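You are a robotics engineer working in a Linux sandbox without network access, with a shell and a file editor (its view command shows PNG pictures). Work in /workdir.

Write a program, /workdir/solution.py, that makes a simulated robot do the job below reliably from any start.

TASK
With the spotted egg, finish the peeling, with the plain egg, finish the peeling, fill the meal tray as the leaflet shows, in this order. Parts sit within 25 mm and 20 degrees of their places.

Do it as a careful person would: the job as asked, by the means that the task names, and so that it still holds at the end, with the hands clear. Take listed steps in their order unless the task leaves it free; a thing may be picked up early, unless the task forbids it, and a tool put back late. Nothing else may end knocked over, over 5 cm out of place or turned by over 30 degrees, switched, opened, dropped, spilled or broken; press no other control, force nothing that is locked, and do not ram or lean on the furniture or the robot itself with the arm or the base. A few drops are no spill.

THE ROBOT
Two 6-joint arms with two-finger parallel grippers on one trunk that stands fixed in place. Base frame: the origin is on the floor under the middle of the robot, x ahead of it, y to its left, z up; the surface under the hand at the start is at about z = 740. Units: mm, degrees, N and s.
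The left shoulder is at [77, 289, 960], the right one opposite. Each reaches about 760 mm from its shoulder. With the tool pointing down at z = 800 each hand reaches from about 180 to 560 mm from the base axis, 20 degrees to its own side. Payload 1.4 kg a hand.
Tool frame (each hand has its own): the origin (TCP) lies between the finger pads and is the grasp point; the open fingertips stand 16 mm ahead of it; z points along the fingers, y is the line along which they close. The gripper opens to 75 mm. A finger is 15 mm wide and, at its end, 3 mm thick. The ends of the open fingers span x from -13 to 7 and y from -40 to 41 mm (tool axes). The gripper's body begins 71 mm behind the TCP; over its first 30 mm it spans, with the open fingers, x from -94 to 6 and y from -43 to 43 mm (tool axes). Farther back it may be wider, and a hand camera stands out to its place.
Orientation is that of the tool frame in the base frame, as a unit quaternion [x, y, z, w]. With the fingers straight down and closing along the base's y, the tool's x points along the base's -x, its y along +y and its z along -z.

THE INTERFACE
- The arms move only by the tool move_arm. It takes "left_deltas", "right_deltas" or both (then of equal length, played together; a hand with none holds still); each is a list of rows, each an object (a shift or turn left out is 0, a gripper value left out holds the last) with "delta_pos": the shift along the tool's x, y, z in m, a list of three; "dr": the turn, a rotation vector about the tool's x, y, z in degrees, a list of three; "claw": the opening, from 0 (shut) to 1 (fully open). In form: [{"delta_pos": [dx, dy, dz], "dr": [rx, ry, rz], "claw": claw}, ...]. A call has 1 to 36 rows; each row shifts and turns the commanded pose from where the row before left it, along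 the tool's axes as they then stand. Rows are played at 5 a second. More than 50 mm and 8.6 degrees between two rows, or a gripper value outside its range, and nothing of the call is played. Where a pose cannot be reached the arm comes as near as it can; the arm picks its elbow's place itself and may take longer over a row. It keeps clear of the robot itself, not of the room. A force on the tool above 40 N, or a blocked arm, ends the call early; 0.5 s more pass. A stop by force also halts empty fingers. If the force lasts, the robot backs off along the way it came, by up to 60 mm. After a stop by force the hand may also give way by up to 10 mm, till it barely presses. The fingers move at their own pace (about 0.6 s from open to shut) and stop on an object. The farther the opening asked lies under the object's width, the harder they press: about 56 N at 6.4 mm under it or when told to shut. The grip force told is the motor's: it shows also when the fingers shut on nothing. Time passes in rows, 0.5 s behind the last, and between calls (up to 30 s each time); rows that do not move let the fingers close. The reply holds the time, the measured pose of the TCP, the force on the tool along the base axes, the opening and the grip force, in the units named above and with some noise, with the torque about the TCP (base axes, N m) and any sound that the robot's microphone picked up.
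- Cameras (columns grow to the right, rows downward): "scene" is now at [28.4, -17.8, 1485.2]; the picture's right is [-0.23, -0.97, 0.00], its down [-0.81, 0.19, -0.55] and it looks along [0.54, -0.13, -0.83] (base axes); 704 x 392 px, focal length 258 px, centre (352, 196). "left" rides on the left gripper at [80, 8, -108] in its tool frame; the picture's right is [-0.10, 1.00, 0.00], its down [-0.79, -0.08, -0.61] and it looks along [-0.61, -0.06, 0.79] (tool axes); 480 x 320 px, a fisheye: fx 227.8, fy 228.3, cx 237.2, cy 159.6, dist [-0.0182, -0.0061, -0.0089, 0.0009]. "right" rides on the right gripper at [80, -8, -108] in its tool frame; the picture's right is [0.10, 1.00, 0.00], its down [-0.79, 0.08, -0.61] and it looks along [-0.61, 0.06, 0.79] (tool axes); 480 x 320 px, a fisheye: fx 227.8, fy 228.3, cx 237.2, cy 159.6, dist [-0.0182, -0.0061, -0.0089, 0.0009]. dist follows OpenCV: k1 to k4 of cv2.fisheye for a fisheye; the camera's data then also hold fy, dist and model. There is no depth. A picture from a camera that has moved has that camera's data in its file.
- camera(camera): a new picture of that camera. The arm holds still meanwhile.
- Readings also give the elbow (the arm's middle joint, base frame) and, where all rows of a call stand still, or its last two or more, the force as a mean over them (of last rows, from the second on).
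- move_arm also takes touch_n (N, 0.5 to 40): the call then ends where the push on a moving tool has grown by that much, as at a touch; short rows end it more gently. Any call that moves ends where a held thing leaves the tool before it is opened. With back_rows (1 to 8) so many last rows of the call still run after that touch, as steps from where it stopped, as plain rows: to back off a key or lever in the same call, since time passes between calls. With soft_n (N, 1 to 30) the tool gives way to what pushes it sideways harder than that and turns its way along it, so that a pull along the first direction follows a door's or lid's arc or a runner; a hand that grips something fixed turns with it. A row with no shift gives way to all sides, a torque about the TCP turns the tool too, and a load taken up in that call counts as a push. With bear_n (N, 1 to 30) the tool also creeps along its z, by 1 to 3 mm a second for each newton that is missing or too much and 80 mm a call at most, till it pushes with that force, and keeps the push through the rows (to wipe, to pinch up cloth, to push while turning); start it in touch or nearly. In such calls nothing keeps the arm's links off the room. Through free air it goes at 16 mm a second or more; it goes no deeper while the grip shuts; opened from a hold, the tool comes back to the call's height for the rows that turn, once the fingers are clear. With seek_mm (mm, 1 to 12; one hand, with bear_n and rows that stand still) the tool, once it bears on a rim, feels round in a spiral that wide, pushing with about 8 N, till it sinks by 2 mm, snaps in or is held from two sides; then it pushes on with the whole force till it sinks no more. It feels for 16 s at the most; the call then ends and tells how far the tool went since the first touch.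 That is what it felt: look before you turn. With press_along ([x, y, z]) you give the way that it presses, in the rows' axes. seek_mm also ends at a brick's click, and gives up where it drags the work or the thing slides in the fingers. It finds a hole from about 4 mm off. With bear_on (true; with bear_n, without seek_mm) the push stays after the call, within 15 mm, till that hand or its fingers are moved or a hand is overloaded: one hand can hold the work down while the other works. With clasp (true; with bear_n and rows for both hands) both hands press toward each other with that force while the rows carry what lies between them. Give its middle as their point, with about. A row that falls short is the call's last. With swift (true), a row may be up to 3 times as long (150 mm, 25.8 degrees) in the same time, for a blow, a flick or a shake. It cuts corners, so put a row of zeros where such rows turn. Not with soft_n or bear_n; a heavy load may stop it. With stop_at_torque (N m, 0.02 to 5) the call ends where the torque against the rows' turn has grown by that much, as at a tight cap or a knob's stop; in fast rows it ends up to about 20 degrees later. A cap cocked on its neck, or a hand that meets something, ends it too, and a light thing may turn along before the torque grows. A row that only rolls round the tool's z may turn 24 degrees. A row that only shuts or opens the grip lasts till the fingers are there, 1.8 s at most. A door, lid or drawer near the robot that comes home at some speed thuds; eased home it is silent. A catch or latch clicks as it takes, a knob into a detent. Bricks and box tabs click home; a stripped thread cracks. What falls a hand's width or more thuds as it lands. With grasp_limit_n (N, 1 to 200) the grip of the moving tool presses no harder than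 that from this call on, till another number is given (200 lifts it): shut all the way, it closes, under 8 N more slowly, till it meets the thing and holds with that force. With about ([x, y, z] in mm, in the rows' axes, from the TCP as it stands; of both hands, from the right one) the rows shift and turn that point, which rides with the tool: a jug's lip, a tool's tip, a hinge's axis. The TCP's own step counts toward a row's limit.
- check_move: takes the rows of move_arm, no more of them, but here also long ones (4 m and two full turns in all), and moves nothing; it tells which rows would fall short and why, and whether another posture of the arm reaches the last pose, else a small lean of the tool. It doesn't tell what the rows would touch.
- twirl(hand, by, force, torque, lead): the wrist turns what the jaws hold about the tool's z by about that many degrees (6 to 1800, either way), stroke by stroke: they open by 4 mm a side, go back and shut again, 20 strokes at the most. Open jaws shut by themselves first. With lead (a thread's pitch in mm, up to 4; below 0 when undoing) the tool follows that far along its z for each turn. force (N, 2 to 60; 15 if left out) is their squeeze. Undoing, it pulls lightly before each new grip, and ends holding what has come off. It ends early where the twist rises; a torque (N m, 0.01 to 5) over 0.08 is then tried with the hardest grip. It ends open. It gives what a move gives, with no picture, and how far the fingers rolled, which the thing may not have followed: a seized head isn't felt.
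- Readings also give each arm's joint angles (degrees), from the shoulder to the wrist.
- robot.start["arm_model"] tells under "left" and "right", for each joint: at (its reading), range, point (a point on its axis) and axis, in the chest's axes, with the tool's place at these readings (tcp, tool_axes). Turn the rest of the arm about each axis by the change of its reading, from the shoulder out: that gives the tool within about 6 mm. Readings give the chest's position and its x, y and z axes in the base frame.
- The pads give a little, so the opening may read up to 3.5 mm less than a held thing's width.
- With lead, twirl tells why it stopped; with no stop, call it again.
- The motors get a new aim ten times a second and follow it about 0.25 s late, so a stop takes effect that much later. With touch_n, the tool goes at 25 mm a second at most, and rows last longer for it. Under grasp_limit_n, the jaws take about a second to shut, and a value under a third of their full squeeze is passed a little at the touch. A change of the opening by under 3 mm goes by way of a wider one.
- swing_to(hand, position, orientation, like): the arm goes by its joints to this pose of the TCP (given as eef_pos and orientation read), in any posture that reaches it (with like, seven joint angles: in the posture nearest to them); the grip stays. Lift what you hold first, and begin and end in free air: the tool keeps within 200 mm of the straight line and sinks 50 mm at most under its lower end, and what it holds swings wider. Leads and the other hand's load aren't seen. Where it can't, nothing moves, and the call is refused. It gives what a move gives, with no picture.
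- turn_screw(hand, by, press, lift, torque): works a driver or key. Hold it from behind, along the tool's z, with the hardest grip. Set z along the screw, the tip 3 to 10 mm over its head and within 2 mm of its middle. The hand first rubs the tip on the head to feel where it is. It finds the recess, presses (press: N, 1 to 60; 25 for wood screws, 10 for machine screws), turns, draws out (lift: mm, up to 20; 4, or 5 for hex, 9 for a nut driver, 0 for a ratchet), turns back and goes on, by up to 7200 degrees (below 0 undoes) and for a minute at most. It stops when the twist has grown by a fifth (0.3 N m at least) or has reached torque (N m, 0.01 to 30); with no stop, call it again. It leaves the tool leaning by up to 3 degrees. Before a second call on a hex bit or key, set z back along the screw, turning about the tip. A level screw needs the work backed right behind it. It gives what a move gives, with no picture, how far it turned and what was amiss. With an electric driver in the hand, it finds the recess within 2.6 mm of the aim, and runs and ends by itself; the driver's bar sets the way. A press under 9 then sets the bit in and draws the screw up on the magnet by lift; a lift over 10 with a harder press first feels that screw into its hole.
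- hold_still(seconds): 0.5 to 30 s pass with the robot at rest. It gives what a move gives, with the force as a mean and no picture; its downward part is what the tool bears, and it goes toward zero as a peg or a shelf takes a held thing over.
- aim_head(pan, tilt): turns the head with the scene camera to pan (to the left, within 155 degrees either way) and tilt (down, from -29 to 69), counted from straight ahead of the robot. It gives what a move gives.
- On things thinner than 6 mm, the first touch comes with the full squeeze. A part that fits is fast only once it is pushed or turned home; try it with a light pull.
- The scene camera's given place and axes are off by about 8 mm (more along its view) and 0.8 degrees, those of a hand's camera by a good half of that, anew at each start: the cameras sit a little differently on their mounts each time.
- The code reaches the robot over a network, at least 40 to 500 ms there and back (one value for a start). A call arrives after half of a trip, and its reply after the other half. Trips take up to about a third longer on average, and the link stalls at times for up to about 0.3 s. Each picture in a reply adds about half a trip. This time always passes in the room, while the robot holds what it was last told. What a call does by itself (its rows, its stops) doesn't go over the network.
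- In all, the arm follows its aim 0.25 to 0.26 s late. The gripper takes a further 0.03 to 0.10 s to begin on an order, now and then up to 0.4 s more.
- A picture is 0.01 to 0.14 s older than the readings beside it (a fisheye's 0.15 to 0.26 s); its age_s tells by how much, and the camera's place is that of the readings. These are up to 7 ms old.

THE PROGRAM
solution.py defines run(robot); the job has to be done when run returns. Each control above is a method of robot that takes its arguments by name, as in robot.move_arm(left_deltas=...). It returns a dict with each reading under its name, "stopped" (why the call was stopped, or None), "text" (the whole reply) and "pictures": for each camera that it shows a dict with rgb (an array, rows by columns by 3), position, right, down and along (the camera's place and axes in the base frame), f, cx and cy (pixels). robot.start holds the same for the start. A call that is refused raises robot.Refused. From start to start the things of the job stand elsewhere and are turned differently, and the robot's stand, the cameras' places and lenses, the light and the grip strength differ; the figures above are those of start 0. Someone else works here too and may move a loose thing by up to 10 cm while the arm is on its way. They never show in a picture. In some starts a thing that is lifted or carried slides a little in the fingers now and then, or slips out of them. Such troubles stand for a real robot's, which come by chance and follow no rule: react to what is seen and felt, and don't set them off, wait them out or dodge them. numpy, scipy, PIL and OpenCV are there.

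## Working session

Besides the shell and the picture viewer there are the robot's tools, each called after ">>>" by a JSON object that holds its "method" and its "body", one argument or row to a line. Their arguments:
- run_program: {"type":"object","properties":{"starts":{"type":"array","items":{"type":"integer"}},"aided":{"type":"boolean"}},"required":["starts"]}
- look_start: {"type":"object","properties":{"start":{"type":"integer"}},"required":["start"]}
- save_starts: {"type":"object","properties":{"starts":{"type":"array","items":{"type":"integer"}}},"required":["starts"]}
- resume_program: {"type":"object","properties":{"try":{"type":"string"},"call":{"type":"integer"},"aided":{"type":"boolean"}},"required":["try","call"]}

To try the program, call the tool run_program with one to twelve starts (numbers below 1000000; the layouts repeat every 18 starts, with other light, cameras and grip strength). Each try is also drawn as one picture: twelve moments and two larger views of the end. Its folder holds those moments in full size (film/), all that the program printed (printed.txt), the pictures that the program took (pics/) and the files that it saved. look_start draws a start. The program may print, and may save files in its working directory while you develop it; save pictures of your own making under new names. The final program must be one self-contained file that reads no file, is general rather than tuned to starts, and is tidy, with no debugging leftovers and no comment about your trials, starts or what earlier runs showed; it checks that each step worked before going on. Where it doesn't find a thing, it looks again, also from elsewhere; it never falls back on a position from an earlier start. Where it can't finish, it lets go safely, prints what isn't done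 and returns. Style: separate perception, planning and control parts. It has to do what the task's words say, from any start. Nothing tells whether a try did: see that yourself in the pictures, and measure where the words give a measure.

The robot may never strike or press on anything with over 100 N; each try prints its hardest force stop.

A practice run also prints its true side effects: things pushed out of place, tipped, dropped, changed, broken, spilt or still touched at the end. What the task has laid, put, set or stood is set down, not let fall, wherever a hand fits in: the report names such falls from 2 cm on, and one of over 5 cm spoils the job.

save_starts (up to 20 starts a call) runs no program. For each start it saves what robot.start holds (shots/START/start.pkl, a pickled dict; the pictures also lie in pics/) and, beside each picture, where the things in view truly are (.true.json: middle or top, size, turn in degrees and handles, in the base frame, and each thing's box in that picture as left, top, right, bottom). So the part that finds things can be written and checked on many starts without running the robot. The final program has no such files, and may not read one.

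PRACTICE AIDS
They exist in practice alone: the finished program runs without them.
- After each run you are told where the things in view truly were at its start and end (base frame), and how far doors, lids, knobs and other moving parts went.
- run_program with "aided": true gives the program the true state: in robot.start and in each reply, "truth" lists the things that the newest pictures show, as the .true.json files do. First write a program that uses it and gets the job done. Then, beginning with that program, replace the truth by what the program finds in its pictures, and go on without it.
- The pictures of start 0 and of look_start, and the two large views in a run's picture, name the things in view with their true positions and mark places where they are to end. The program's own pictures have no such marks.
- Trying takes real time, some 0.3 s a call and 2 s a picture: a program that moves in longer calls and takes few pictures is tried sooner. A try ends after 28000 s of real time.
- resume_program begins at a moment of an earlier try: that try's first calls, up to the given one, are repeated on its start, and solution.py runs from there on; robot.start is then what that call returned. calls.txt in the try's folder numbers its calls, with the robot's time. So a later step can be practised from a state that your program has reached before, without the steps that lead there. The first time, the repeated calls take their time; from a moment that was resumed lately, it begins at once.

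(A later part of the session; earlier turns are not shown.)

>>> {"method": "run_program", "body": {
  "starts": [0,2,4,6,9,11],
  "aided": true
}}

```text
start 0: the program ran to its end; ended at 959 s after 545 calls; force stops 0; side effects: lunch b egg on the floor; picture: runs/058_start0/film.png
truly, at the start (base frame, mm): spotted egg middle [540.0, 220.0, 765.0], turned -16.0 degrees; plain egg middle [535.0, 138.0, 765.0], turned 9.0 degrees; steel meal tray middle [449.0, -105.0, 753.0], turned 2.0 degrees; rice cake roll middle [680.0, -426.0, 762.0], turned -93.0 degrees; rice cake roll middle [612.0, -422.0, 762.0], turned -93.0 degrees; fried tempeh middle [542.0, -378.0, 753.0], turned -88.0 degrees; chilli sauce tub middle [338.0, -320.0, 754.0], turned 16.0 degrees; tangerine middle [468.0, -394.0, 767.0], turned -93.0 degrees; green peeling dish middle [540.0, 180.0, 755.0], turned -90.0 degrees; serving platter middle [575.0, -420.0, 747.0], turned -93.0 degrees
truly, at the end (base frame, mm): spotted egg middle [347.0, -51.0, 765.0], turned 88.0 degrees; plain egg middle [-171.0, -1254.0, 22.0], turned -49.0 degrees; steel meal tray middle [449.0, -105.0, 753.0], turned 2.0 degrees; rice cake roll middle [680.0, -426.0, 762.0], turned -93.0 degrees; chilli sauce tub middle [338.0, -320.0, 754.0], turned 16.0 degrees; tangerine middle [468.0, -394.0, 767.0], turned -93.0 degrees; green peeling dish middle [540.0, 180.0, 755.0], turned -90.0 degrees; leaflet middle [803.0, 14.0, 873.0], turned -82.0 degrees; serving platter middle [575.0, -420.0, 747.0], turned -93.0 degrees
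dropped plain egg [-0.7 99.2 82.8]
Setback: dropped
Setback: the plain egg is not where it was expected
Setback: the plain egg is not where it was expected
Setback: the plain egg is not where it was expected
Setback: the plain egg is not where it was expected
Setback: the plain egg is not where it was expected
Setback: the plain egg is not where it was expected
Setback: the plain egg is not where it was expected
Setback: the plain egg is not where it was expected
Setback: the plain egg is not where it was expected
Setback: the plain egg is not where it was expected
Setback: the plain egg is not where it was expected
Setback: the plain egg is not where it was expected
Setback: the plain egg is not where it was expected
Setback: the plain egg is not where it was expected
The work was broken off: RuntimeError('too many setbacks')
ine 2770, in run
    job.withdraw()
    ~~~~~~~~~~~~^^
  File "solution.py", line 2753, in withdraw
    if self.persist(lambda: self.park(*self.arms), clear, 3):
       ~~~~~~~~~~~~^^^^^^^^^^^^^^^^^^^^^^^^^^^^^^^^^^^^^^^^^
  File "solution.py", line 2535, in persist
    self.recover()
    ~~~~~~~~~~~~^^
  File "solution.py", line 2856, in _rec
    if _S['n'] > 14: raise RuntimeError('too many setbacks')
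                     ^^^^^^^^^^^^^^^^^^^^^^^^^^^^^^^^^^^^^^^
RuntimeError: too many setbacks

start 2: the program ran to its end; ended at 783 s after 415 calls; force stops 0; side effects: none; picture: runs/058_start2/film.png
truly, at the start (base frame, mm): spotted egg middle [540.0, 320.0, 765.0], turned -16.0 degrees; plain egg middle [535.0, 238.0, 765.0], turned 9.0 degrees; steel meal tray middle [553.0, -19.0, 753.0], turned 176.0 degrees; rice cake roll middle [648.0, -252.0, 762.0], turned 73.0 degrees; rice cake roll middle [499.0, -442.0, 758.0], turned 176.0 degrees; fried tempeh middle [357.0, -196.0, 749.0], turned 144.0 degrees; chilli sauce tub middle [749.0, -306.0, 754.0], turned 28.0 degrees; tangerine middle [457.0, -255.0, 767.0], turned -90.0 degrees; green peeling dish middle [540.0, 280.0, 755.0], turned -90.0 degrees; serving platter middle [565.0, -275.0, 747.0], turned -90.0 degrees
truly, at the end (base frame, mm): spotted egg middle [657.0, -76.0, 766.0], turned -81.0 degrees; plain egg middle [612.0, -73.0, 766.0], turned -91.0 degrees; steel meal tray middle [554.0, -17.0, 753.0], turned 176.0 degrees; rice cake roll middle [601.0, 54.0, 762.0], turned -4.0 degrees; rice cake roll middle [606.0, 4.0, 762.0], turned -4.0 degrees; fried tempeh middle [478.0, 35.0, 753.0], turned 176.0 degrees; chilli sauce tub middle [533.0, -68.0, 758.0], turned 26.0 degrees; tangerine middle [448.0, -52.0, 771.0], turned 119.0 degrees; green peeling dish middle [540.0, 289.0, 755.0], turned -88.0 degrees; serving platter middle [565.0, -277.0, 747.0], turned -90.0 degrees
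dropped plain egg [-17.3 -20.2  85.4]
Setback: dropped
Setback: the plain egg is not where it was expected
dropped first roll [-67.7  89.9 100.6]
Setback: dropped
dropped tempeh [92.5 11.6 71.5]
Setback: dropped
Setback: the tub is not where it was expected
dropped tangerine [88.1 91.5 67.1]
Setback: dropped
Setback: the right arm stopped: out of reach
Setback: the right arm stopped: out of reach
Not done: the spotted egg is not peeled; the plain egg is not peeled.

start 4: the program ran to its end; ended at 643 s after 336 calls; force stops 0; side effects: none; picture: runs/058_start4/film.png
truly, at the start (base frame, mm): spotted egg middle [540.0, 320.0, 765.0], turned -16.0 degrees; plain egg middle [535.0, 238.0, 765.0], turned 9.0 degrees; steel meal tray middle [570.0, -22.0, 753.0], turned 7.0 degrees; rice cake roll middle [670.0, -275.0, 762.0], turned -90.0 degrees; rice cake roll middle [344.0, -167.0, 758.0], turned 56.0 degrees; fried tempeh middle [530.0, -235.0, 753.0], turned -85.0 degrees; chilli sauce tub middle [585.0, -407.0, 754.0], turned 100.0 degrees; tangerine middle [457.0, -255.0, 767.0], turned -90.0 degrees; green peeling dish middle [540.0, 280.0, 755.0], turned -90.0 degrees
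truly, at the end (base frame, mm): spotted egg middle [466.0, 20.0, 766.0], turned 94.0 degrees; plain egg middle [520.0, 27.0, 765.0], turned 92.0 degrees; steel meal tray middle [570.0, -22.0, 753.0], turned 7.0 degrees; rice cake roll middle [533.0, -92.0, 762.0], turned -173.0 degrees; rice cake roll middle [514.0, -55.0, 762.0], turned 8.0 degrees; fried tempeh middle [649.0, -56.0, 753.0], turned -172.0 degrees; chilli sauce tub middle [583.0, 41.0, 758.0], turned 68.0 degrees; tangerine middle [659.0, 39.0, 767.0], turned -58.0 degrees; green peeling dish middle [540.0, 280.0, 755.0], turned -90.0 degrees; serving platter middle [580.0, -276.0, 747.0], turned -90.0 degrees
dropped plain egg [-30.4 103.4  79.2]
Setback: dropped
dropped first roll [-140.7  -72.5   61. ]
Setback: dropped
Setback: the right arm stopped: stopped in row 7 (right hand): the held thing left the tool; the commanded pose is now the measured one
dropped second roll [-42.3 -94.4  63.8]
Setback: dropped
Setback: the right arm stopped: stopped in row 7 (right hand): the held thing left the tool; the commanded pose is now the measured one
dropped tangerine [ 44.3 -34.4  85. ]
Setback: dropped
Not done: the spotted egg is not peeled; the plain egg is not peeled.

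start 6: the program ran to its end; ended at 504 s after 256 calls; force stops 0; side effects: none; picture: runs/058_start6/film.png
truly, at the start (base frame, mm): spotted egg middle [540.0, 370.0, 765.0], turned -16.0 degrees; plain egg middle [535.0, 288.0, 765.0], turned 9.0 degrees; steel meal tray middle [546.0, 57.0, 753.0], turned 16.0 degrees; rice cake roll middle [697.0, -243.0, 762.0], turned 86.0 degrees; rice cake roll middle [323.0, -267.0, 758.0], turned 111.0 degrees; fried tempeh middle [541.0, -186.0, 753.0], turned -86.0 degrees; chilli sauce tub middle [585.0, -303.0, 758.0], turned 37.0 degrees; tangerine middle [467.0, -204.0, 767.0], turned -91.0 degrees; green peeling dish middle [540.0, 330.0, 755.0], turned -90.0 degrees; serving platter middle [575.0, -227.0, 747.0], turned -91.0 degrees
truly, at the end (base frame, mm): spotted egg middle [432.0, 83.0, 765.0], turned 103.0 degrees; plain egg middle [490.0, 100.0, 765.0], turned 110.0 degrees; steel meal tray middle [546.0, 57.0, 753.0], turned 16.0 degrees; rice cake roll middle [504.0, 20.0, 762.0], turned -168.0 degrees; rice cake roll middle [501.0, -25.0, 762.0], turned -169.0 degrees; fried tempeh middle [629.0, 36.0, 753.0], turned -164.0 degrees; chilli sauce tub middle [552.0, 120.0, 758.0], turned -8.0 degrees; tangerine middle [624.0, 152.0, 769.0], turned -80.0 degrees; green peeling dish middle [540.0, 330.0, 755.0], turned -90.0 degrees
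dropped plain egg [-40.3  98.7  64. ]
Setback: dropped
Setback: the plain egg is not where it was expected
dropped first roll [-72.1 -57.3  79.5]
Setback: dropped
dropped tempeh [ 49.3 -96.6  53.2]
Setback: dropped
dropped tangerine [78.  25.  82.4]
Setback: dropped
Not done: the spotted egg is not peeled; the plain egg is not peeled.

start 9: the program ran to its end; ended at 595 s after 375 calls; force stops 0; side effects: none; picture: runs/058_start9/film.png
truly, at the start (base frame, mm): spotted egg middle [540.0, 320.0, 765.0], turned -16.0 degrees; plain egg middle [535.0, 238.0, 765.0], turned 9.0 degrees; steel meal tray middle [406.0, 12.0, 753.0], turned 179.0 degrees; rice cake roll middle [557.0, -357.0, 758.0], turned -174.0 degrees; rice cake roll middle [678.0, -281.0, 762.0], turned 38.0 degrees; fried tempeh middle [362.0, -246.0, 749.0], turned 88.0 degrees; chilli sauce tub middle [674.0, -45.0, 754.0], turned 69.0 degrees; tangerine middle [468.0, -225.0, 767.0], turned -85.0 degrees; green peeling dish middle [540.0, 280.0, 755.0], turned -90.0 degrees
truly, at the end (base frame, mm): spotted egg middle [499.0, -45.0, 765.0], turned -84.0 degrees; plain egg middle [446.0, -42.0, 765.0], turned -87.0 degrees; steel meal tray middle [405.0, 16.0, 753.0], turned -180.0 degrees; rice cake roll middle [457.0, 38.0, 762.0], turned -180.0 degrees; rice cake roll middle [460.0, 85.0, 762.0], turned 2.0 degrees; fried tempeh middle [325.0, 61.0, 753.0], turned -179.0 degrees; chilli sauce tub middle [383.0, -42.0, 758.0], turned 80.0 degrees; tangerine middle [308.0, -42.0, 768.0], turned -144.0 degrees; green peeling dish middle [540.0, 280.0, 755.0], turned -90.0 degrees
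dropped plain egg [-62.6  25.9  84.2]
Setback: dropped
dropped first roll [-102.1   68.1   86.7]
Setback: dropped
Setback: the right arm stopped: stopped in row 7 (right hand): the held thing left the tool; the commanded pose is now the measured one
Setback: the right arm stopped: stopped in row 7 (right hand): the held thing left the tool; the commanded pose is now the measured one
dropped tub [-93.8  45.1  99.2]
Setback: dropped
dropped tangerine [67.3 71.3 65.6]
Setback: dropped
Not done: the spotted egg is not peeled; the plain egg is not peeled.

start 11: the program ran to its end; ended at 555 s after 294 calls; force stops 0; side effects: none; picture: runs/058_start11/film.png
truly, at the start (base frame, mm): spotted egg middle [540.0, 320.0, 765.0], turned -16.0 degrees; plain egg middle [535.0, 238.0, 765.0], turned 9.0 degrees; steel meal tray middle [540.0, -20.0, 753.0], turned 4.0 degrees; rice cake roll middle [682.0, -276.0, 762.0], turned -89.0 degrees; rice cake roll middle [614.0, -277.0, 762.0], turned -89.0 degrees; fried tempeh middle [333.0, -311.0, 749.0], turned 131.0 degrees; chilli sauce tub middle [330.0, -139.0, 754.0], turned -66.0 degrees; tangerine middle [469.0, -258.0, 767.0], turned -89.0 degrees; green peeling dish middle [540.0, 280.0, 755.0], turned -90.0 degrees; serving platter middle [577.0, -277.0, 747.0], turned -89.0 degrees
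truly, at the end (base frame, mm): spotted egg middle [431.0, 30.0, 766.0], turned 87.0 degrees; plain egg middle [492.0, 37.0, 766.0], turned 95.0 degrees; steel meal tray middle [540.0, -18.0, 753.0], turned 3.0 degrees; rice cake roll middle [484.0, -86.0, 762.0], turned -179.0 degrees; rice cake roll middle [486.0, -43.0, 762.0], turned -6.0 degrees; fried tempeh middle [616.0, -56.0, 753.0], turned -176.0 degrees; chilli sauce tub middle [558.0, 40.0, 758.0], turned -18.0 degrees; tangerine middle [633.0, 48.0, 767.0], turned -4.0 degrees; green peeling dish middle [540.0, 280.0, 755.0], turned -90.0 degrees; serving platter middle [532.0, -269.0, 747.0], turned -89.0 degrees
dropped plain egg [-30.5  87.8  75.4]
Setback: dropped
dropped first roll [-93.6 -86.7  47.8]
Setback: dropped
dropped tempeh [ 37.4 -92.8  73.3]
Setback: dropped
dropped tangerine [ 43.4 -37.3  86.9]
Setback: dropped
Setback: the tray is not where it was expected
Not done: the spotted egg is not peeled; the plain egg is not peeled.
```

```bash
cd /workdir && cp -r src tmp/src_058; sed -n 420,760p src/c_planning.py
```

```text
    positions = ground_grid(np.array([470.0, -60, 0]), (190, 450), 35)
    return with_slants(thing.kind, *free_places(table, thing, positions, yaw_of(thing.pose) + np.arange(0, 360, 20), cost_of))


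def spare_places(table, thing):
    """Free places within easy reach, not far from a thing; also such a little higher, in case the fingertips stick out.
    The tub may have tipped over, so it is let go as upright as the hand can turn it, and at worst on its side."""
    def cost_of(poses):
        return norm(at(poses) - at(thing.pose)) / 110 + 4 * ramp(strain(thing.kind, poses), 500, 650)

    yaws = yaw_of(thing.pose) + (np.arange(0, 360, 30) if thing.kind is TUB else np.arange(-60, 61, 20))
    poses, costs = free_places(table, thing, ground_grid(at(thing.pose), 308, 28), yaws, cost_of, 400)
    if thing.kind is TUB:
        which, slant = combinations(np.arange(len(costs)), either_way(10, 20, 28, ON_SIDE, 100))
        return Places(tipped(poses[which], slant), costs[which] + np.minimum((slant / 10) ** 2, 15 + abs(slant) / 10))
    which, height = combinations(np.arange(len(costs)), [0, 7, 14])
    return with_slants(thing.kind, lifted(poses[which], height[:, None]), costs[which] + 2 * height, True)


# ---------------------------------------------------------------- far things

TUG = 30.0      # how far a vessel may be drawn to make room behind it


def strain(kind, poses):
    """How hard a thing is to reach: its distance from the handier arm, and more if a long one lies crosswise."""
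    def for_hand(hand):
        across = np.sin(np.radians(yaw_of(poses) - azimuth(hand, at(poses)))) ** 2
        return norm((at(poses) - arm_base(hand))[..., :2]) + 120 * across * (kind.period == 180)

    return np.minimum(*map(for_hand, SIDE))


def distance_out(thing):
    """How far a thing lies from the nearer arm."""
    return min(norm((at(thing.pose) - arm_base(hand))[:2]) for hand in SIDE)


def wall_before(table, thing):
    """The tray or the dish if a thing lies just behind it, where the fingers find little room; else None."""
    gaps = {vessel: gap_to(vessel, at(thing.pose)) for vessel in (table.tray, table.dish)}
    return next((vessel for vessel, gap in gaps.items()
                 if min(gaps.values()) > 0 and gap < 100 and at(vessel.pose)[0] < at(thing.pose)[0]), None)


def nearer_roll_first(table):
    """The rolls are alike, so let the first be the one that is easier to reach; it may lie in the other's way."""
    rolls = [food for food in table.things if food.kind is ROLL]
    for roll, pose in zip(rolls, sorted((roll.pose for roll in rolls), key=lambda pose: strain(ROLL, pose))):
        roll.pose = pose


def match_rolls(table):
    """Let the rolls trade names if more of them then lie in their places."""
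    def served(rolls):
        return sum(is_served(table, roll, 25, 20) for roll in rolls)

    first, second = (food for food in table.foods if food.kind is ROLL)
    if served([replace(first, pose=second.pose), replace(second, pose=first.pose)]) > served([first, second]):
        first.pose, second.pose = second.pose, first.pose


def nearer_places(table, thing):
    """Free places not far off at which a far thing would be easier to grip."""
    def cost_of(poses):
        gain = strain(thing.kind, thing.pose) - strain(thing.kind, poses)
        return 10 * shortfall(gain, 170, 15) + norm(at(poses) - at(thing.pose)) / 120

    yaws = yaw_of(thing.pose) + np.arange(-80, 81, 20)
    return with_slants(thing.kind, *free_places(table, thing, ground_grid(at(thing.pose), 330, 26), yaws, cost_of, 700))


def pressing_poses(arm, thing):
    """Tool poses that lay the shut fingers flat on top of a thing, and their costs."""
    offset, heading, pitch, roll, past = combinations(
        either_way(*{ROLL: (20, 36), TEMPEH: (18,)}.get(thing.kind, ())), either_way(10, 20),
        np.arange(36, 70, 4), [-90, -75, 75, 90], [30, 24, 18, 12, 6])
    points = transform(thing.pose, np.outer(offset, X)) + (thing.kind.half[2] + 25) * Z
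    yaw = azimuth(arm.hand, points) + heading
    tools = (level(points, yaw) @ shift(np.outer(past, X)) @ tool_attitude(90, pitch) @ turn(Z, roll) @ shift(-FINGERTIP * Z))
    for _ in range(5):
        gaps = thing.distance(hand_points(HAND[HAND[:, 2] > -20], tools, np.zeros(len(tools)))).min(-1)
        tools = shift(-np.outer(gaps, Z)) @ tools
    costs = (3 * shortfall(arm.reach_margin(tools), 8, 1.5) + (heading / 20) ** 2 + (offset / 30) ** 2
             + ((30 - past) / 11) ** 2 + abs(abs(roll) - 90) / 40 + abs(pitch - 52) / 30 + 2 * habit_cost(arm, tools))
    best = np.argsort(costs)[:min(400, np.isfinite(costs).sum())]
    return tools[best], costs[best]


def plan_draw(table, thing, arm, bound):
    """The move that presses the fingers on a far thing and draws it nearer, short of the others; or None."""
    def crowding(tools):
        return 4 * shortfall(hand_clearance(table, others(table, thing), lifted(tools, -3), np.zeros(len(tools))), 10, 1)

    tools, costs = pressing_poses(arm, thing)
    if not len(tools):
        return None
    costs, move = costs + crowding(tools), None
    aside, length = combinations(either_way(20, 40, 60, 80), [15, 26, 38, 50])
    strokes = shift(-length[:, None] * turn(Z, azimuth(arm.hand, at(thing.pose)) + aside)[:, :3, 0])
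    gains = strain(thing.kind, thing.pose) - strain(thing.kind, strokes @ thing.pose)
    least_room = min(2, side_room(table, thing, thing.pose[None])[0] - 0.2)
    worth = 8 * shortfall(gains, 50, 2) + 4 * shortfall(side_room(table, thing, strokes @ thing.pose), 25, least_room)
    for k in np.argsort(worth):
        if worth[k] + costs.min() >= bound:
            break
        total = worth[k] + costs + crowding(strokes[k] @ tools)
        if total.min() < bound:
            tool, bound = tools[total.argmin()], total.min()
            move = Move(arm, Grasps(tool, 0.0, 0.0, bound), strokes[k] @ tool, bound)
    return move


def plan_tug(table, vessel, arm, bound):
    """The move that dips the shut fingers into a vessel and draws it nearer by its wall; or None."""
    ahead, aside, closing, lean = combinations(np.arange(10, 140, 5), either_way(12, 24), [45, 90, 135], [0, 12, 24])
    tips = np.c_[at(vessel.pose)[0] - ahead, at(vessel.pose)[1] + aside, np.full(len(ahead), TABLE_Z + 12)]
    tools, shut = shift(tips) @ tool_attitude(closing, lean) @ shift(-FINGERTIP * Z), np.zeros(len(ahead))
    steps = np.arange(6, 22, 2)
    touching = np.array([hand_clearance(table, [vessel], shift(-step * X) @ tools, shut) < 0 for step in steps])
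    costs = (4 * shortfall(hand_clearance(table, table.things, tools, shut), 8, 4, SLACK) + posture_cost(arm, tools)
             + (aside / 15) ** 2 + 3 * ramp(ahead, 80, 0) + np.where(touching.any(0), 0, np.inf))
    best = costs.argmin()
    around = [thing for thing in others(table, vessel) if thing not in table.contents(vessel)]
    rim = transform(shift(-TUG * X) @ vessel.pose, ring_round(vessel.kind, vessel.kind.half[2]))
    if costs[best] >= bound or distance_to_things(around, rim).min() < -1:
        return None
    end = shift(-(steps[touching[:, best].argmax()] + TUG) * X) @ tools[best]
    return Move(arm, Grasps(tools[best], 0.0, 0.0, costs[best]), end, costs[best])


# ---------------------------------------------------------------- peeling

# A piece of shell comes off when something has slid some way over it: the pads do that on the
# flanks, and the floor of the dish on the underside and the blunt end.

RUB_FROM, RUB_TO = 3.0, 16.0    # how far the fingertips reach past the egg's middle before and after a rub
SCOUR_SWAY = 9.0                # how far an egg is drawn over the floor to each side


def off_flanks(egg, tools):
    """Angle between the line along which the fingers close and the line through an egg's flanks."""
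    return np.degrees(np.arccos(abs(tools[:, :3, 1] @ egg.pose[:3, 1]).clip(0, 1)))


def plan_rub(table, arm, egg, bound=np.inf):
    """The move whose grasp is the lower end of a stroke down an egg's flanks; or None."""
    closing, lean, tilt = combinations(np.add.outer([90, 270], either_way(8)).ravel(), np.arange(-22, 27, 4), either_way(5))
    tools, widths = tools_at(egg, closing, lean, tilt, np.full(len(lean), RUB_TO - 1))
    costs = (wrap(closing, 90) / 6) ** 2 + (lean / 14) ** 2 + (tilt / 5) ** 2 + shortfall(-off_flanks(egg, tools), -15, -34)
    best = min((some[some.cost.argmin()] for _, some in feasible_grasps(table, arm, egg, with_gaps(tools, widths, costs))
                if len(some.cost)), key=lambda grasp: grasp.cost, default=None)
    return Move(arm, best, best.tool, best.cost) if best is not None and best.cost < bound else None


def side_grasps(egg):
    """Grasps across an egg with the camera over its blunt end; best with the pads on its flanks,
    where they can't catch another piece."""
    closing, lean, tilt, overlap = combinations([90], np.arange(-34, 54, 6), either_way(6, 12, 18, 26), [9, 6])
    tools, widths = tools_at(egg, closing, lean, tilt, overlap)
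    return with_gaps(tools, widths, np.minimum(off_flanks(egg, tools) / 11, 3) ** 2 + (overlap < 9))


def places_in_dish(table, arm, egg, cost_of):
    """The cheapest free level poses for an egg in the dish, and their costs.
    `cost_of` gets the poses and how far each lies beyond the middle of the dish."""
    outward = unit((at(table.dish.pose) - arm_base(arm.hand)) * [1, 1, 0])
    grid = transform(table.dish.pose, ground_grid(np.zeros(3), DISH.half[:2] - 38, 11).reshape(-1, 3))
    yaws = yaw_of(egg.pose) + np.arange(-180, 180, 20)
    return free_places(table, egg, grid, yaws, lambda poses: (
        cost_of(poses, dot(at(poses) - at(table.dish.pose), outward)) + abs(wrap(yaw_of(poses) - yaw_of(egg.pose))) / 90), 150)


def resting_places(table, arm, egg):
    """Clean places on the near side of the dish where an egg lies with its flanks level and with room all round,
    and from which the hand can tip it onto its blunt end."""
    tipping = tool_attitude(90, -28) @ shift(-7 * Z)

    def cost_of(poses, beyond):
        beside = transform(poses, np.array([[42.0, 0, 0], [-42, 0, 0], [0, 36, 0], [0, -36, 0]]))
        room = distance_to_things(others(table, egg), beside + 5 * Z).min(-1)
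        return (litter_at(table, at(poses), 26) / 25 + litter_at(table, beside, 14).sum(-1) / 100
                + 4 * ramp(room, 12, -6) ** 2 + ((beyond + 22) / 22) ** 2 + np.minimum(posture_cost(arm, poses @ tipping), 12))

    poses, costs = places_in_dish(table, arm, egg, cost_of)
    which, roll, pitch = combinations(np.arange(len(costs)), np.arange(-180, 180, 10), either_way(8))
    return Places(poses[which] @ turn(Y, pitch) @ turn(X, roll), costs[which] + (pitch / 7) ** 2
                  + np.minimum((wrap(roll, 180) / 9) ** 2, 9 + abs(wrap(roll, 180)) / 10) + 5 * (abs(roll) > 90))


def scouring_places(table, arm, egg, piece):
    """Clean places on the far side of the dish where an egg would touch the floor with a piece of its shell."""
    def cost_of(poses, beyond):
        return litter_at(table, at(poses), 24) / 40 + 16 * ramp(beyond, 60, -20) ** 2 + norm(at(poses) - at(egg.pose)) / 60

    poses, costs = places_in_dish(table, arm, egg, cost_of)
    roll_now = np.degrees(np.arctan2(egg.pose[2, 1], egg.pose[2, 2]))
    if piece == CAP:
        rolls, pitches = roll_now + np.array(either_way(12)), [-68, -73, -78]
    else:
        rolls, pitches = either_way(12, 24), either_way(11, 22)
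    which, roll, pitch = combinations(np.arange(len(costs)), rolls, pitches)
    poses = poses[which] @ turn(Y, pitch) @ turn(X, roll)
    poses[:, 2, 3] += norm(poses[:, 2, :3] * EGG.half) - EGG.half[2]
    off_floor = np.degrees(np.arccos(np.clip(poses[:, 2, :3] @ (X if piece == CAP else Z), -1, 1)))
    costs = costs[which] + 4 * shortfall(-off_floor, -12, -26 if piece == CAP else -31)
    return Places(poses[np.isfinite(costs)], costs[np.isfinite(costs)], SCOUR_SWAY)


# ---------------------------------------------------------------- paths

UPRIGHT = 999   # in place of a pull: the way leads through an upright pose near the arm's base
SIGHT = unit(np.array([-0.35, 0, 0.94]))    # the way from a hand's camera to what it looks at, clear of the fingers


def parking(hand):
    """A tool pose beside the work, out of the way of the other arm and of the scene camera."""
    return shift([260, 470 * SIDE[hand], 980]) @ tool_attitude(90 + 35 * SIDE[hand])


def best_view(table, arm, tools, costs, bound):
    """The move to the cheapest of some poses to look from; None if the arm has none."""
    off_body = np.minimum(hand_clearance(table, [], tools, np.full(len(tools), FULL_OPENING)),
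                          norm((at(tools @ shift(CAMERA_IN_TOOL)) - arm_base(arm.hand))[:, :2]) - 120)
    costs = costs + 3 * shortfall(arm.reach_margin(tools), 25, 5) + 3 * shortfall(off_body, 40, 10) + 2 * habit_cost(arm, tools)
    return Move(arm, None, tools[costs.argmin()], costs.min()) if costs.min() < bound else None


def viewpoint(table, thing, arm, bound):
    """The move to a pose from which a hand's camera overlooks a thing."""
    heading, lean, distance = combinations(np.arange(-60, 61, 20), [-32, -20, -8, 5, 15, 25, 40], [250, 220, 290, 330, 400])
    tools = tool_attitude(azimuth(arm.hand, at(thing.pose)) + 90 + heading, lean)
    tools = shift(at(thing.pose)) @ tools @ shift(-CAMERA_IN_TOOL - np.outer(distance, SIGHT))
    return best_view(table, arm, tools, abs(lean - 15) / 20 + 8 * ramp(distance, 250, 410) + abs(heading) / 50, bound)


def top_view(table, egg, arm, bound):
    """Like viewpoint, but from as steeply above as can be, since an egg's direction shows best that way."""
    heading, lean, tilt, aside, distance = combinations(np.arange(-100, 101, 20), np.arange(-20, 41, 6), either_way(15, 30),
                                                        either_way(0.25, 0.5), [220, 250, 290])
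    sights = unit(SIGHT + np.outer(aside, Y))
    tools = tool_attitude(azimuth(arm.hand, at(egg.pose)) + 90 + heading, lean, tilt)
    tools = shift(at(egg.pose)) @ tools @ shift(-CAMERA_IN_TOOL - distance[:, None] * sights)
    slant = np.degrees(np.arccos(-dot(tools[:, 2, :3], sights).clip(-1, 1)))
    costs = (slant / 15) ** 2 + abs(heading) / 100 + abs(tilt) / 50 + 2 * abs(aside) + distance / 100
    return best_view(table, arm, tools, costs, bound)


def showing_pose(table, arm, load):
    """A tool pose not far off at which the hand's camera sees what it holds against the bare table."""
    spots = ground_grid(np.array([440.0, 0, TABLE_Z]), (120, 420), 20).reshape(-1, 3)
    tools = shift(spots) @ tool_attitude(azimuth(arm.hand, spots) + 90, -12) @ shift(85 * unit(CAMERA_IN_TOOL))
    costs = (20 * ramp(distance_to_things(others(table, load), spots + 10 * Z), 99, 40) ** 2
             + 20 * ramp(arm.reach_margin(tools), 25, 0) ** 2 + norm(at(tools) - at(arm.pose)) / 200)
    return tools[costs.argmin()]


def waypoint(hand, tool):
    """A tool pose as azimuth, radius, height, closing direction against the azimuth, tilt and lean."""
    closing, tilt, lean = Rotation.from_matrix((tool @ turn(Y, 180))[:3, :3]).as_euler('ZXY', degrees=True)
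    swing, offset = azimuth(hand, at(tool)), at(tool) - arm_base(hand)
    return np.array([swing, norm(offset[:2]), at(tool)[2], wrap(closing - swing), tilt, -lean])


def pose_at(hand, waypoints):
    swing, radius, z, closing, tilt, lean = waypoints.T
    position = np.c_[radius * np.cos(np.radians(swing)), radius * np.sin(np.radians(swing)), z] + arm_base(hand) * [1, 1, 0]
    return shift(position) @ tool_attitude(swing + closing + 90, lean, tilt)


def lookouts(hand):
    """Tool poses from which a hand's camera sees wide stretches of the table."""
    return pose_at(hand, np.array([[swing * SIDE[hand], 370, 965, 0, 0, 8] for swing in (5, -35)], float))


def eased(length):
    """Shares of a leg for its rows, starting and ending softly; `length` is in full-speed rows."""
    share = np.linspace(0, 1, 2 + int(1.5 * length))[1:]
    return share * share * (3 - 2 * share)


def straight(start, goal, pace):
    """Rows along a straight line, of at most `pace` mm each."""
    step = step_between(start, goal)
    return nudged(start, np.outer(eased(max(norm(step[:3]) / pace, norm(step[3:]) / min(7, pace / 3))), step))


def arc(hand, start, goal, pull, pace):
    """Rows that swing round the arm's base from one waypoint to another, drawn in by `pull` half way."""
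    def poses(share):
        return pose_at(hand, start + np.outer(share, goal - start) - np.outer(np.sin(np.pi * share) * pull, np.eye(6)[1]))

    probe = poses(np.linspace(0, 1, 21))
    fastest = max(norm(np.diff(at(probe), axis=0)).max() / pace, angle_between(probe[:-1], probe[1:]).max() / min(7.5, pace / 5))
    return poses(eased(20 * fastest))


def plan_path(table, arm, goal, opening, load=None):
    """Rows from the arm's pose to a goal, over the things between, and no higher than need be.
    `load` is the thing in the hand. The farther out the hand is, the more it sways off its path."""
    things, pace = others(table, load), 45 if load is None else 30

    def clearance(tools):
        room = hand_clearance(table, things, tools, np.full(len(tools), opening))
        if load is not None:
            points = np.vstack([ring_round(load.kind, height) for height in (1, 8, load.kind.half[2])])
            points = transform(tools @ inverse(arm.pose) @ levelled(load.pose), points)
            room = np.minimum(room, np.minimum(distance_to_things(things, points), distance_to_room(table, points)).min(-1))
        return room

    first, last = waypoint(arm.hand, arm.pose), waypoint(arm.hand, goal)
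    ends = np.stack([arm.pose, goal])
    end_room, spare = clearance(ends), min(5.0, arm.reach_margin(ends).min()) - 0.5
    detours = zip(*combinations([0, 15, 35, 65, 110, 170], [0, 40, 100, 180, UPRIGHT]))
    options = []
    for rise, pull in sorted(detours, key=lambda detour: detour[0] + detour[1] / 4):
        a, b = (np.r_[end[:2], max(end[2], min(first[2], last[2]) + rise), end[3:]] for end in (first, last))
        upright = np.array([(a[0] + b[0]) / 2, 450, max(a[2], b[2]), 0, 0, 10])
        across = [(a, upright, 0), (upright, b, 0)] if pull == UPRIGHT else [(a, b, pull)]
        rows = np.vstack([arc(arm.hand, *leg, pace) for leg in ((first, a, 0), *across, (b, last, 0))
                          if norm(leg[1] - leg[0]) > 0.01] or [goal[None]])
        sway = 23 + 15 * ramp(norm((at(rows) - arm_base(arm.hand))[:, :2]), 450, 610)
        needed = np.min(end_room[:, None] - 2 + 0.3 * norm(at(rows) - at(ends)[:, None]), 0).clip(max=sway)
        lack = max(0, np.max(needed - clearance(rows))) + 3 * max(0, spare - arm.reach_margin(rows).min())
        if lack == 0:
            return rows
        options.append((lack, len(options), rows))
    return min(options)[2]
```

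```bash
cd /workdir; cat dev/brief.sh; grep -n "DROPPED" runs/058_start2/trace.txt; awk '/DROPPED tangerine/{f=1} f' runs/058_start2/trace.txt | cut -c1-210 | head -60
```

```text
#!/bin/sh
# brief.sh RUN : the outline of a trace
grep -E "SETBACK|CLING|SERVED|PEELED|DRAWN|end pics|Traceback|Error|>>" runs/$1/trace.txt | sed 's/is not where it was expected/lost/; s/the commanded pose.*//' | cut -c1-130 | awk '{k=$3$4$5$6$7; if(k==p){n++} else {if(n)print "   (+" n " more)"; n=0; print}; p=k} END{if(n)print "   (+" n " more)"}'
21: 47 t98 DROPPED plain egg [-17.3 -20.2  85.4]
64:152 t284 DROPPED first roll [-67.7  89.9 100.6]
103:248 t458 DROPPED tempeh [92.5 11.6 71.5]
141:326 t588 DROPPED tangerine [88.1 91.5 67.1]
326 t588 DROPPED tangerine [88.1 91.5 67.1]
326 t588 SETBACK dropped
329 t592 let go 10.0
331 t592 look#51 r[460, -105, 822](r444 c-25 l10 t0) bias [-1.4 -0.1 -1.3] by [-2.3 -0.5 -0. ] tray(-3,1,0;1) plat(1,3,0;0) tang(-1,2,-4;0) tub(-2,2,0;0) cpu0.7
331 t592 SERVED tangerine [  -4.9   15.7 -176.9]
331 t592 plan cpu0.4 None
334 t600 look#52 r[573, -80, 828](r558 c97 l-19 t-14) bias [-1.4  0.3 -1.2] by [-2.   0.1 -0.1] tray(3,-3,0;1) spot(3,-1,-0;0)~27 plai(3,-1,0;-2)~29 cpu0.7
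334 t600 plan cpu0.5 None
335 t607    >> ['right hand out of reach, approached as far as the arm can: row 20 (row 20: joint 4 at its end (1 is at the shoulder); short by 2.0 mm and 7.0 degrees)']
335 t607 SETBACK the right arm stopped: out of reach
338 t610 let go 84.8
338 t610 plan cpu0.4 None
341 t617 look#53 r[583, -118, 857](r553 c-96 l-20 t15) bias [-2.  -0.4 -0.8] by [-1.2 -0.2  0.2] tray(-1,2,0;1) plat(4,4,0;1) plai(0,5,0;-1)~30 tub(-0,3,0;0) spot(0,5,-0;1)~27 cpu1.0
341 t617 plan cpu0.4 None
342 t623    >> ['right hand out of reach, approached as far as the arm can: row 17 (row 17: joint 4 at its end (1 is at the shoulder); short by 7.0 mm and 7.0 degrees)']
342 t623 SETBACK the right arm stopped: out of reach
345 t626 let go 84.8
345 t626 plan cpu0.0 None
349 t636 look#54 l[529, 50, 855](r531 c0 l39 t0) bias [ 2.  -1.1 -0.1] by [ 1.5  0.4 -0. ] tray(1,0,0;0) firs(2,-2,-1;0) seco(1,-1,-1;0) cpu0.9
349 t636 plan cpu0.0 None
352 t640 look#55 l[459, 51, 848](r470 c0 l15 t0) bias [-1.4 -1.8  0. ] by [-1.8 -0.3 -0.2] tray(-2,0,0;-1) temp(-0,-1,0;-1) cpu0.5
352 t640 plan cpu0.0 None
356 t652 look#56 r[494, -83, 885](r485 c0 l15 t0) bias [-1.4  0.1 -1.2] by [-1.   0.1 -0.2] tray(-2,-0,0;1) plat(3,2,0;0) tub(-2,0,0;0) tang(-1,0,-4;0) plai(-1,2,0;-4)~29 cpu1.1
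356 t652 plan cpu0.0 None
359 t655 look#57 r[429, -62, 863](r439 c0 l15 t0) bias [-1.7  0.2 -1.1] by [-0.6  0.   0. ] tray(-3,1,0;1) tang(0,1,-4;0) temp(-2,1,0;2) cpu0.6
359 t655 plan cpu0.0 None
363 t667 look#58 l[418, -21, 886](r481 c0 l15 t0) bias [-2.5 -1.6  0.4] by [-1.1  0.1  0. ] tray(-1,-0,0;-1) tang(1,-1,-4;0) temp(1,-0,0;-0) cpu0.8
363 t667 plan cpu0.7 11.5 r[589, -75, 774](r575 c-8 l29 t10) -> r[589, -77, 773](r574 c-27 l30 t5) gap4
367 t681 look#59 r[594, -83, 836](r575 c-7 l29 t9) bias [ 0.1 -0.1 -0.9] by [ 0.8 -0.1  0.2] tray(-2,-0,0;1) plai(-0,2,0;-2)~29 spot(-2,2,-0;14)~24 cpu0.9
370 t686 look#60 r[591, -79, 804](r575 c-5 l29 t9) bias [ 0.9 -0.1 -0.9] by [ 0.9  0.  -0. ] plai(0,3,0;-2)~29 tub(-1,1,0;0) cpu0.5
371 t689 down r[590, -74, 776](r576 c-5 l28 t10) miss [-0.2 -0.2  2.8  0.   0.1 -0. ]
376 t695 grip 8 r[588, -74, 771](r574 c-5 l28 t9) opening 56.6 force 8.4
380 t700 look#61 r[586, -76, 818](r571 c-25 l29 t5) bias [ 0.1 -0.  -0.9] by [-1.1 -0.1  0. ] tray(-2,1,0;1) plat(2,4,0;-0) tub(-1,1,0;0) firs(-1,3,-1;2) held plai(-0,2,-1;-4)~28 [ 0.8  0.5 -1.   1.1  1.7  0.7]
387 t711 let go 62.1
389 t712 look#62 r[590, -77, 827](r574 c-24 l31 t7) bias [ 0.  -0.  -0.9] by [-0.2  0.  -0. ] tray(-0,-2,0;1) plat(0,2,0;0) plai(2,-0,-0;2)~29 cpu0.6
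389 t712 SERVED plain egg [14.7  4.1  4. ]
389 t712 plan cpu0.4 None
392 t718 look#63 r[590, -123, 836](r559 c-96 l-19 t15) bias [-2.  -0.5 -0.7] by [-0.7 -0.2  0.2] tray(0,-1,0;1) plat(4,2,0;0) spot(1,1,-0;1)~27 plai(-0,1,-0;-1)~28 tub(0,-0,0;0) cpu1.0
392 t718 plan cpu0.5 None
396 t730 look#64 r[574, -79, 835](r559 c97 l-20 t-15) bias [-1.3  0.4 -1.3] by [-1.7  0.2 -0.2] tray(3,-3,0;1) spot(3,-1,-0;1)~27 plai(3,-1,-0;-1)~28 cpu0.7
396 t730 plan cpu0.0 None
400 t745 look#65 l[532, 47, 856](r535 c0 l40 t0) bias [ 1.8 -1.3 -0.2] by [ 2.1  0.1 -0. ] tray(0,-0,0;0) firs(2,-1,-1;0) seco(1,-1,-1;0) cpu0.9
400 t745 plan cpu0.0 None
403 t749 look#66 l[459, 49, 848](r471 c0 l15 t0) bias [-1.4 -1.7 -0. ] by [-1.5 -0.1 -0.1] tray(-2,0,0;-1) temp(0,-1,0;-0) cpu0.5
403 t749 plan cpu0.0 None
407 t760 look#67 r[494, -85, 885](r484 c0 l15 t0) bias [-1.3  0.1 -1.2] by [-0.4  0.  -0.2] tray(-2,-0,0;1) plat(3,2,0;0) tub(-2,0,0;0) tang(-1,0,-4;0) cpu0.8
407 t760 plan cpu0.0 None
410 t764 look#68 r[428, -64, 863](r437 c0 l15 t0) bias [-1.7  0.3 -1.1] by [-0.8  0.1  0.1] tray(-3,2,0;1) tang(0,2,-4;0) temp(-2,2,0;2) cpu0.7
410 t764 plan cpu0.0 None
414 t776 look#69 l[418, -22, 886](r481 c0 l15 t0) bias [-2.5 -1.6  0.3] by [-1.1  0.1  0. ] tray(-0,-0,0;-1) tang(1,-1,-4;0) temp(1,-0,0;-0) cpu0.9
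415 t783 end pics 78 cpu 93
```

```bash
cd /workdir && grep -n "def reach_margin" -B42 -A14 src/a_geometry.py; sed -n 60,263p src/d_control.py
```

```text
144-    return np.degrees(np.arctan2(offset[..., 1], offset[..., 0]))
145-
146-
147-def joints(hand, T):
148-    """Joint angles for a tool pose, and the length that the stretched arm would have to spare."""
149-    wrist = transform(T, WRIST_IN_TOOL[None])[..., 0, :] - arm_base(hand)
150-    swing = np.arctan2(wrist[..., 1], wrist[..., 0])
151-    out = np.stack([np.cos(swing), np.sin(swing), 0 * swing], -1)
152-    x, z = T[..., :3, 0], T[..., :3, 2]
153-    pitch = np.arctan2(dot(z, out), -z[..., 2])
154-    r = dot(wrist, out) - WRIST_LINK * np.sin(pitch) - SHOULDER_OFFSET
155-    h = wrist[..., 2] + WRIST_LINK * np.cos(pitch)
156-    d = np.hypot(r, h)
157-
158-    def corner(a, b, opposite):
159-        return np.degrees(np.arccos(np.clip((a * a + b * b - opposite ** 2) / (2 * a * b), -1, 1)))
160-
161-    shoulder = np.degrees(np.arctan2(r, h)) - corner(UPPER_ARM, d, FOREARM)
162-    elbow = 180 - corner(UPPER_ARM, FOREARM, d) + FOREARM_KINK
163-    sideways = np.arcsin(np.clip(dot(z, np.cross(Z, out)), -1, 1))
164-    unrolled = -np.cos(pitch)[..., None] * out - np.sin(pitch)[..., None] * Z
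165-    roll = np.arctan2(dot(x, np.cross(z, unrolled)), dot(x, unrolled))
166-    q = np.stack([np.degrees(swing), shoulder, elbow, 180 - np.degrees(pitch) - shoulder - elbow,
167-                  np.degrees(sideways), np.degrees(roll)], -1)
168-    return q, UPPER_ARM + FOREARM - d
169-
170-
171-def joint_slopes(hand, T):
172-    """How a tool's height and its tilt about x and y (rows) change with the arm's height and
173-    with each joint after the first (columns)."""
174-    swing, shoulder, elbow, pitch = np.radians(np.moveaxis(joints(hand, T)[0][..., :4, None], -2, 0))
175-    out = np.cos(swing) * X + np.sin(swing) * Y
176-    side, bend = np.cross(Z, out), shoulder + elbow + pitch
177-    wrist = transform(T, WRIST_IN_TOOL[None])[..., 0, :]
178-    pivot = arm_base(hand) + SHOULDER_OFFSET * out
179-    points = [pivot, pivot + UPPER_ARM * np.sin(shoulder) * out, wrist - WRIST_LINK * np.sin(bend) * out, wrist, wrist]
180-    axes = [side, side, side, np.cos(bend) * out - np.sin(bend) * Z, T[..., :3, 2]]
181-    slopes = [np.concatenate([np.radians(np.cross(axis, at(T) - point)[..., 2:]), axis[..., :2]], -1)
182-              for axis, point in zip(axes, points)]
183-    return np.stack([np.broadcast_to(X, out.shape), *slopes], -1)
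184-
185-
186:def reach_margin(hand, T):
187-    """How far a tool pose lies inside the arm's reach: the least of mm and degrees to spare."""
188-    q, spare = joints(hand, T)
189-    return np.minimum(spare, np.minimum(q - JOINT_LIMITS[:, 0], JOINT_LIMITS[:, 1] - q).min(-1))
190-
191-
192-# ---------------------------------------------------------------- the things
193-
194-TABLE_Z = 740.0
195-
196-
197-def rounded_rectangle(length, width, radius, z):
198-    angle = np.radians(np.repeat([0, 90, 180, 270], 7) + np.tile(np.linspace(0, 90, 7), 4))
199-    corners = np.repeat([[1, 1], [-1, 1], [-1, -1], [1, -1]], 7, 0) * [length / 2 - radius, width / 2 - radius]
200-    return np.c_[corners + radius * np.c_[np.cos(angle), np.sin(angle)], np.full(len(angle), z)]
        self.reading[:3, :3] = Rotation.from_quat(reply[self.hand + '_orientation']).as_matrix()
        self.opening = reply[self.hand + '_opening']

    def bias(self, tools):
        """The step from tool poses as they are read to the true ones."""
        away = norm(at(tools) - at(self.measured_at)) + 5 * angle_between(tools, self.measured_at)
        error = joint_slopes(self.hand, tools) @ self.joint_errors + np.multiply.outer(ramp(away, 700, 80), self.unexplained)
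        return error @ np.eye(6)[2:5]

    def correct(self, step, gauged):
        """Take note of a measured error of the tool's pose; one `gauged` on a vessel also tells of the joints."""
        slopes, error = joint_slopes(self.hand, self.reading), step_between(self.reading, nudged(self.pose, step))[2:5]
        if gauged:
            self.gaugings.append(np.c_[slopes, error] / GAUGE_DOUBT[:, None])
            rows = np.vstack([*self.gaugings, np.c_[np.diag(1 / JOINT_DOUBT), np.zeros(6)]])
            self.joint_errors = np.linalg.lstsq(rows[:, :-1], rows[:, -1], rcond=None)[0]
        self.unexplained, self.measured_at = error - slopes @ self.joint_errors, self.reading

    @property
    def pose(self):
        return nudged(self.reading, self.bias(self.reading))

    @property
    def aim(self):
        """The pose that the arm was last told to take."""
        untrimmed = nudged(self.command, -self.trim)
        return nudged(untrimmed, self.bias(untrimmed))

    def as_read(self, tools):
        return nudged(tools, -self.bias(nudged(tools, -self.bias(tools))))

    def reach_margin(self, tools, *changes):
        """The least margin of tool poses, and of those that the changes make of them."""
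        tools = nudged(tools, -self.bias(tools))
        return np.min([reach_margin(self.hand, poses) for poses in (tools, *(change(tools) for change in changes))], 0)

    def _within_reach(self, commands):
        inward = unit((arm_base(self.hand) - at(commands)) * [1, 1, 0])
        for _ in range(25):
            commands = shift(inward * (joints(self.hand, commands)[1] < LEAST_SPARE)[:, None]) @ commands
        return commands

    def _play(self, commands, opening=None, **options):
        """Send a row for each commanded pose."""
        rows, before = [], self.command
        for command in commands:
            step = step_between(np.eye(4), inverse(before) @ command)
            count = int(max(norm(step[:3]) / 49, norm(step[3:]) / 8.4)) + 1
            for pose in nudged(np.eye(4), np.outer(np.arange(count), step / count)):
                rows.append({'delta_pos': (pose[:3, :3].T @ step[:3] / count / 1000).tolist(), 'dr': (step[3:] / count).tolist()})
            before = command
        if opening is not None:
            rows[0]['claw'] = float(np.clip(opening / FULL_OPENING, 0, 1))
        for first in range(0, len(rows), 36):
            try:
                reply = self.robot.move_arm(**{self.hand + '_deltas': rows[first:first + 36]}, **options)
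            except self.robot.Refused as refusal:
                raise Setback(f'a move of the {self.hand} arm was refused: {refusal}') from refusal
            self._take(reply)
            if reply['stopped'] or 'out of reach' in reply['text']:
                self.command, self.trim = self.reading, np.zeros(6)
                raise Setback(f"the {self.hand} arm stopped: {reply['stopped'] or 'out of reach'}")
        self.command = commands[-1]

    def follow(self, path, opening=None):
        self._play(self._within_reach(nudged(self.as_read(path), self.trim)), opening)

    def fly(self, path, sag, opening=None):
        """Follow a long path. The command begins as far above it as the arm now hangs, and ends `sag` above it."""
        lag = max(at(self.command)[2] - at(self.reading)[2] - sag, 0)
        self.trim = np.r_[sag * Z, 0, 0, 0]
        self.follow(lifted(path, np.linspace(lag, 0, len(path))[:, None]), opening)

    def take_up_slack(self):
        """Carry the present lag of the arm over to the moves that follow."""
        self.trim = step_between(self.reading, self.command)

    def go(self, goal, pace, opening=None):
        """Go straight to a pose."""
        self.follow(straight(self.aim, goal, pace), opening)

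    def settle(self, goal, tolerance=1.3, axes=(1, 1, 1)):
        """Correct the command until the tool is at a pose, along the given base axes."""
        for _ in range(3):
            miss = step_between(self.pose, goal) * np.r_[axes, 1, 1, 1]
            if norm(miss[:3]) < tolerance:
                return
            self.trim = (self.trim + 0.9 * miss).clip([-14] * 3 + [-4] * 3, [14] * 3 + [4] * 3)
            self.go(goal, 8)

    def rise(self, height):
        """Lift the hand straight up by about a height, however far it hangs behind."""
        goal = lifted(self.pose, height)
        self.go(goal, 10)
        short = at(goal)[2] - at(self.pose)[2]
        if short > 12:
            self.go(lifted(goal, short), 10)

    def come_over(self, goal, height, above, opening=None):
        """Come to rest exactly at above(goal, height), from somewhat higher up."""
        self.take_up_slack()
        now = at(self.pose)[2] - at(goal)[2]
        if norm(at(above(goal, now)) - at(self.pose)) > 3 or angle_between(self.pose, goal) > 3:
            self.go(above(goal, max(now, height)), 15, opening)
        self.go(above(goal, height), 15, opening)
        self.settle(above(goal, height), 2.0, (1, 1, 0))

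    def come_down(self, goal):
        """Bring the open hand down on a pose from just above it."""
        self.take_up_slack()
        start = raised(goal, at(self.pose)[2] - at(goal)[2])
        if norm(at(start) - at(self.pose)) > 1.5:
            self.go(start, 8)
            self.settle(start, 1.5, (1, 1, 0))
        self.go(goal, 9)

    def set_fingers(self, opening, rows=3):
        self._play([self.command] * rows, opening)

    def release(self, opening):
        """Open the fingers, though not so far that they stay wedged between two walls."""
        width = self.opening
        self.set_fingers(opening)
        if self.opening < min(opening, FULL_OPENING) - 1.2:
            self.set_fingers(max(self.opening - 4, width + 1.5))

    def grip(self, force):
        self._play([self.command] * 2, 0, grasp_limit_n=force)
        self.wait_for_fingers()

    def wait_for_fingers(self):
        for _ in range(5):
            before = self.opening
            self._play([self.command] * 2)
            if abs(self.opening - before) < 0.6:
                return

    def _pressing(self, pose, depth):
        """The aim with which the tool presses straight down at a pose. The soft joints
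        give way outward under a load, so that aim lies inward as well as below."""
        inward = unit((arm_base(self.hand) - at(pose)) * [1, 1, 0])
        return shift(depth * (OUTWARD_DRIFT * inward - Z)) @ pose

    def stroke_down(self, length, enough):
        """Push the hand down step by step, for a length or until `enough()`; returns how far it went."""
        start, gone, depth = self.pose, 0.0, 5.0
        while gone < length and depth < 36 and not enough():
            depth += 4
            self.go(self._pressing(lifted(start, -gone), depth), 6)
            gone, depth = at(start)[2] - at(self.pose)[2], depth + gone - (at(start)[2] - at(self.pose)[2])
        self.go(self.pose, 12)
        return gone

    def rest_on_floor(self, pose, depth):
        """Lower the hand at a pose until it stays behind a command that lies a depth below it."""
        for _ in range(3):
            height = at(self.pose)[2]
            self.go(lifted(pose, height - at(pose)[2] - depth), 8)
            if at(self.pose)[2] > height - depth / 3:
                return

    def scoop(self, pose, depth, opening):
        """Rest the lower finger on the floor at a pose, and work it under what lies before it:
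        the fingers close step by step to an opening, and the hand follows them down."""
        self.rest_on_floor(pose, depth)
        for narrower in np.linspace(self.opening, opening, 5)[1:]:
            self.go(lifted(self.aim, abs(pose[2, 1]) * (narrower - self.opening) / 2), 2, narrower)

    def scour(self, pose, depth, sway):
        """Press what is held on the floor at a pose, and draw it to and fro along the closing line."""
        self.take_up_slack()
        pressed, across = self._pressing(pose, depth), sway * unit(pose[:3, 1] * [1, 1, 0])
        for side in (0, 1, -1, 1, -1, 0):
            self.go(shift(side * across) @ pressed, 12)
        self.go(pose, 12)

    def draw(self, start, end, depth):
        """Press the fingers on something at one pose, draw them to another and lift them."""
        self.take_up_slack()
        self.go(lifted(start, 12), 12)
        self.settle(lifted(start, 12), 2.0)
        self.take_up_slack()
        self.go(self._pressing(start, depth), 8)
        self.go(self._pressing(end, depth), 7)
        self.go(lifted(self.pose), 15)

    def look(self):
        """A view of the hand's camera once it is steady, with the hand itself marked as hidden."""
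        for _ in range(4):
            before = self.reading
            self._play([self.command])
            if norm(step_between(before, self.reading) * [1, 1, 1, 3, 3, 3]) < 2.5:
                break
        picture = self.robot.camera(camera=self.hand)['pictures'][self.hand]
        view = View(picture, camera_pose(picture), self.tint)
        self.tint = view.tint
        mount = inverse(self.reading) @ view.pose
        if len(self.mounts) < 5 and self.opening > FULL_OPENING - 1.5:
            error = mount_error(view, self.reading)
            if error is not None:
                self.mounts.append(step_between(mount, inverse(self.reading) @ nudged(view.pose, error)))
        view.pose = self.pose @ nudged(mount, np.median(self.mounts or [np.zeros(6)], 0))
        hide_hand(view, self.pose, self.opening)
        return view
```

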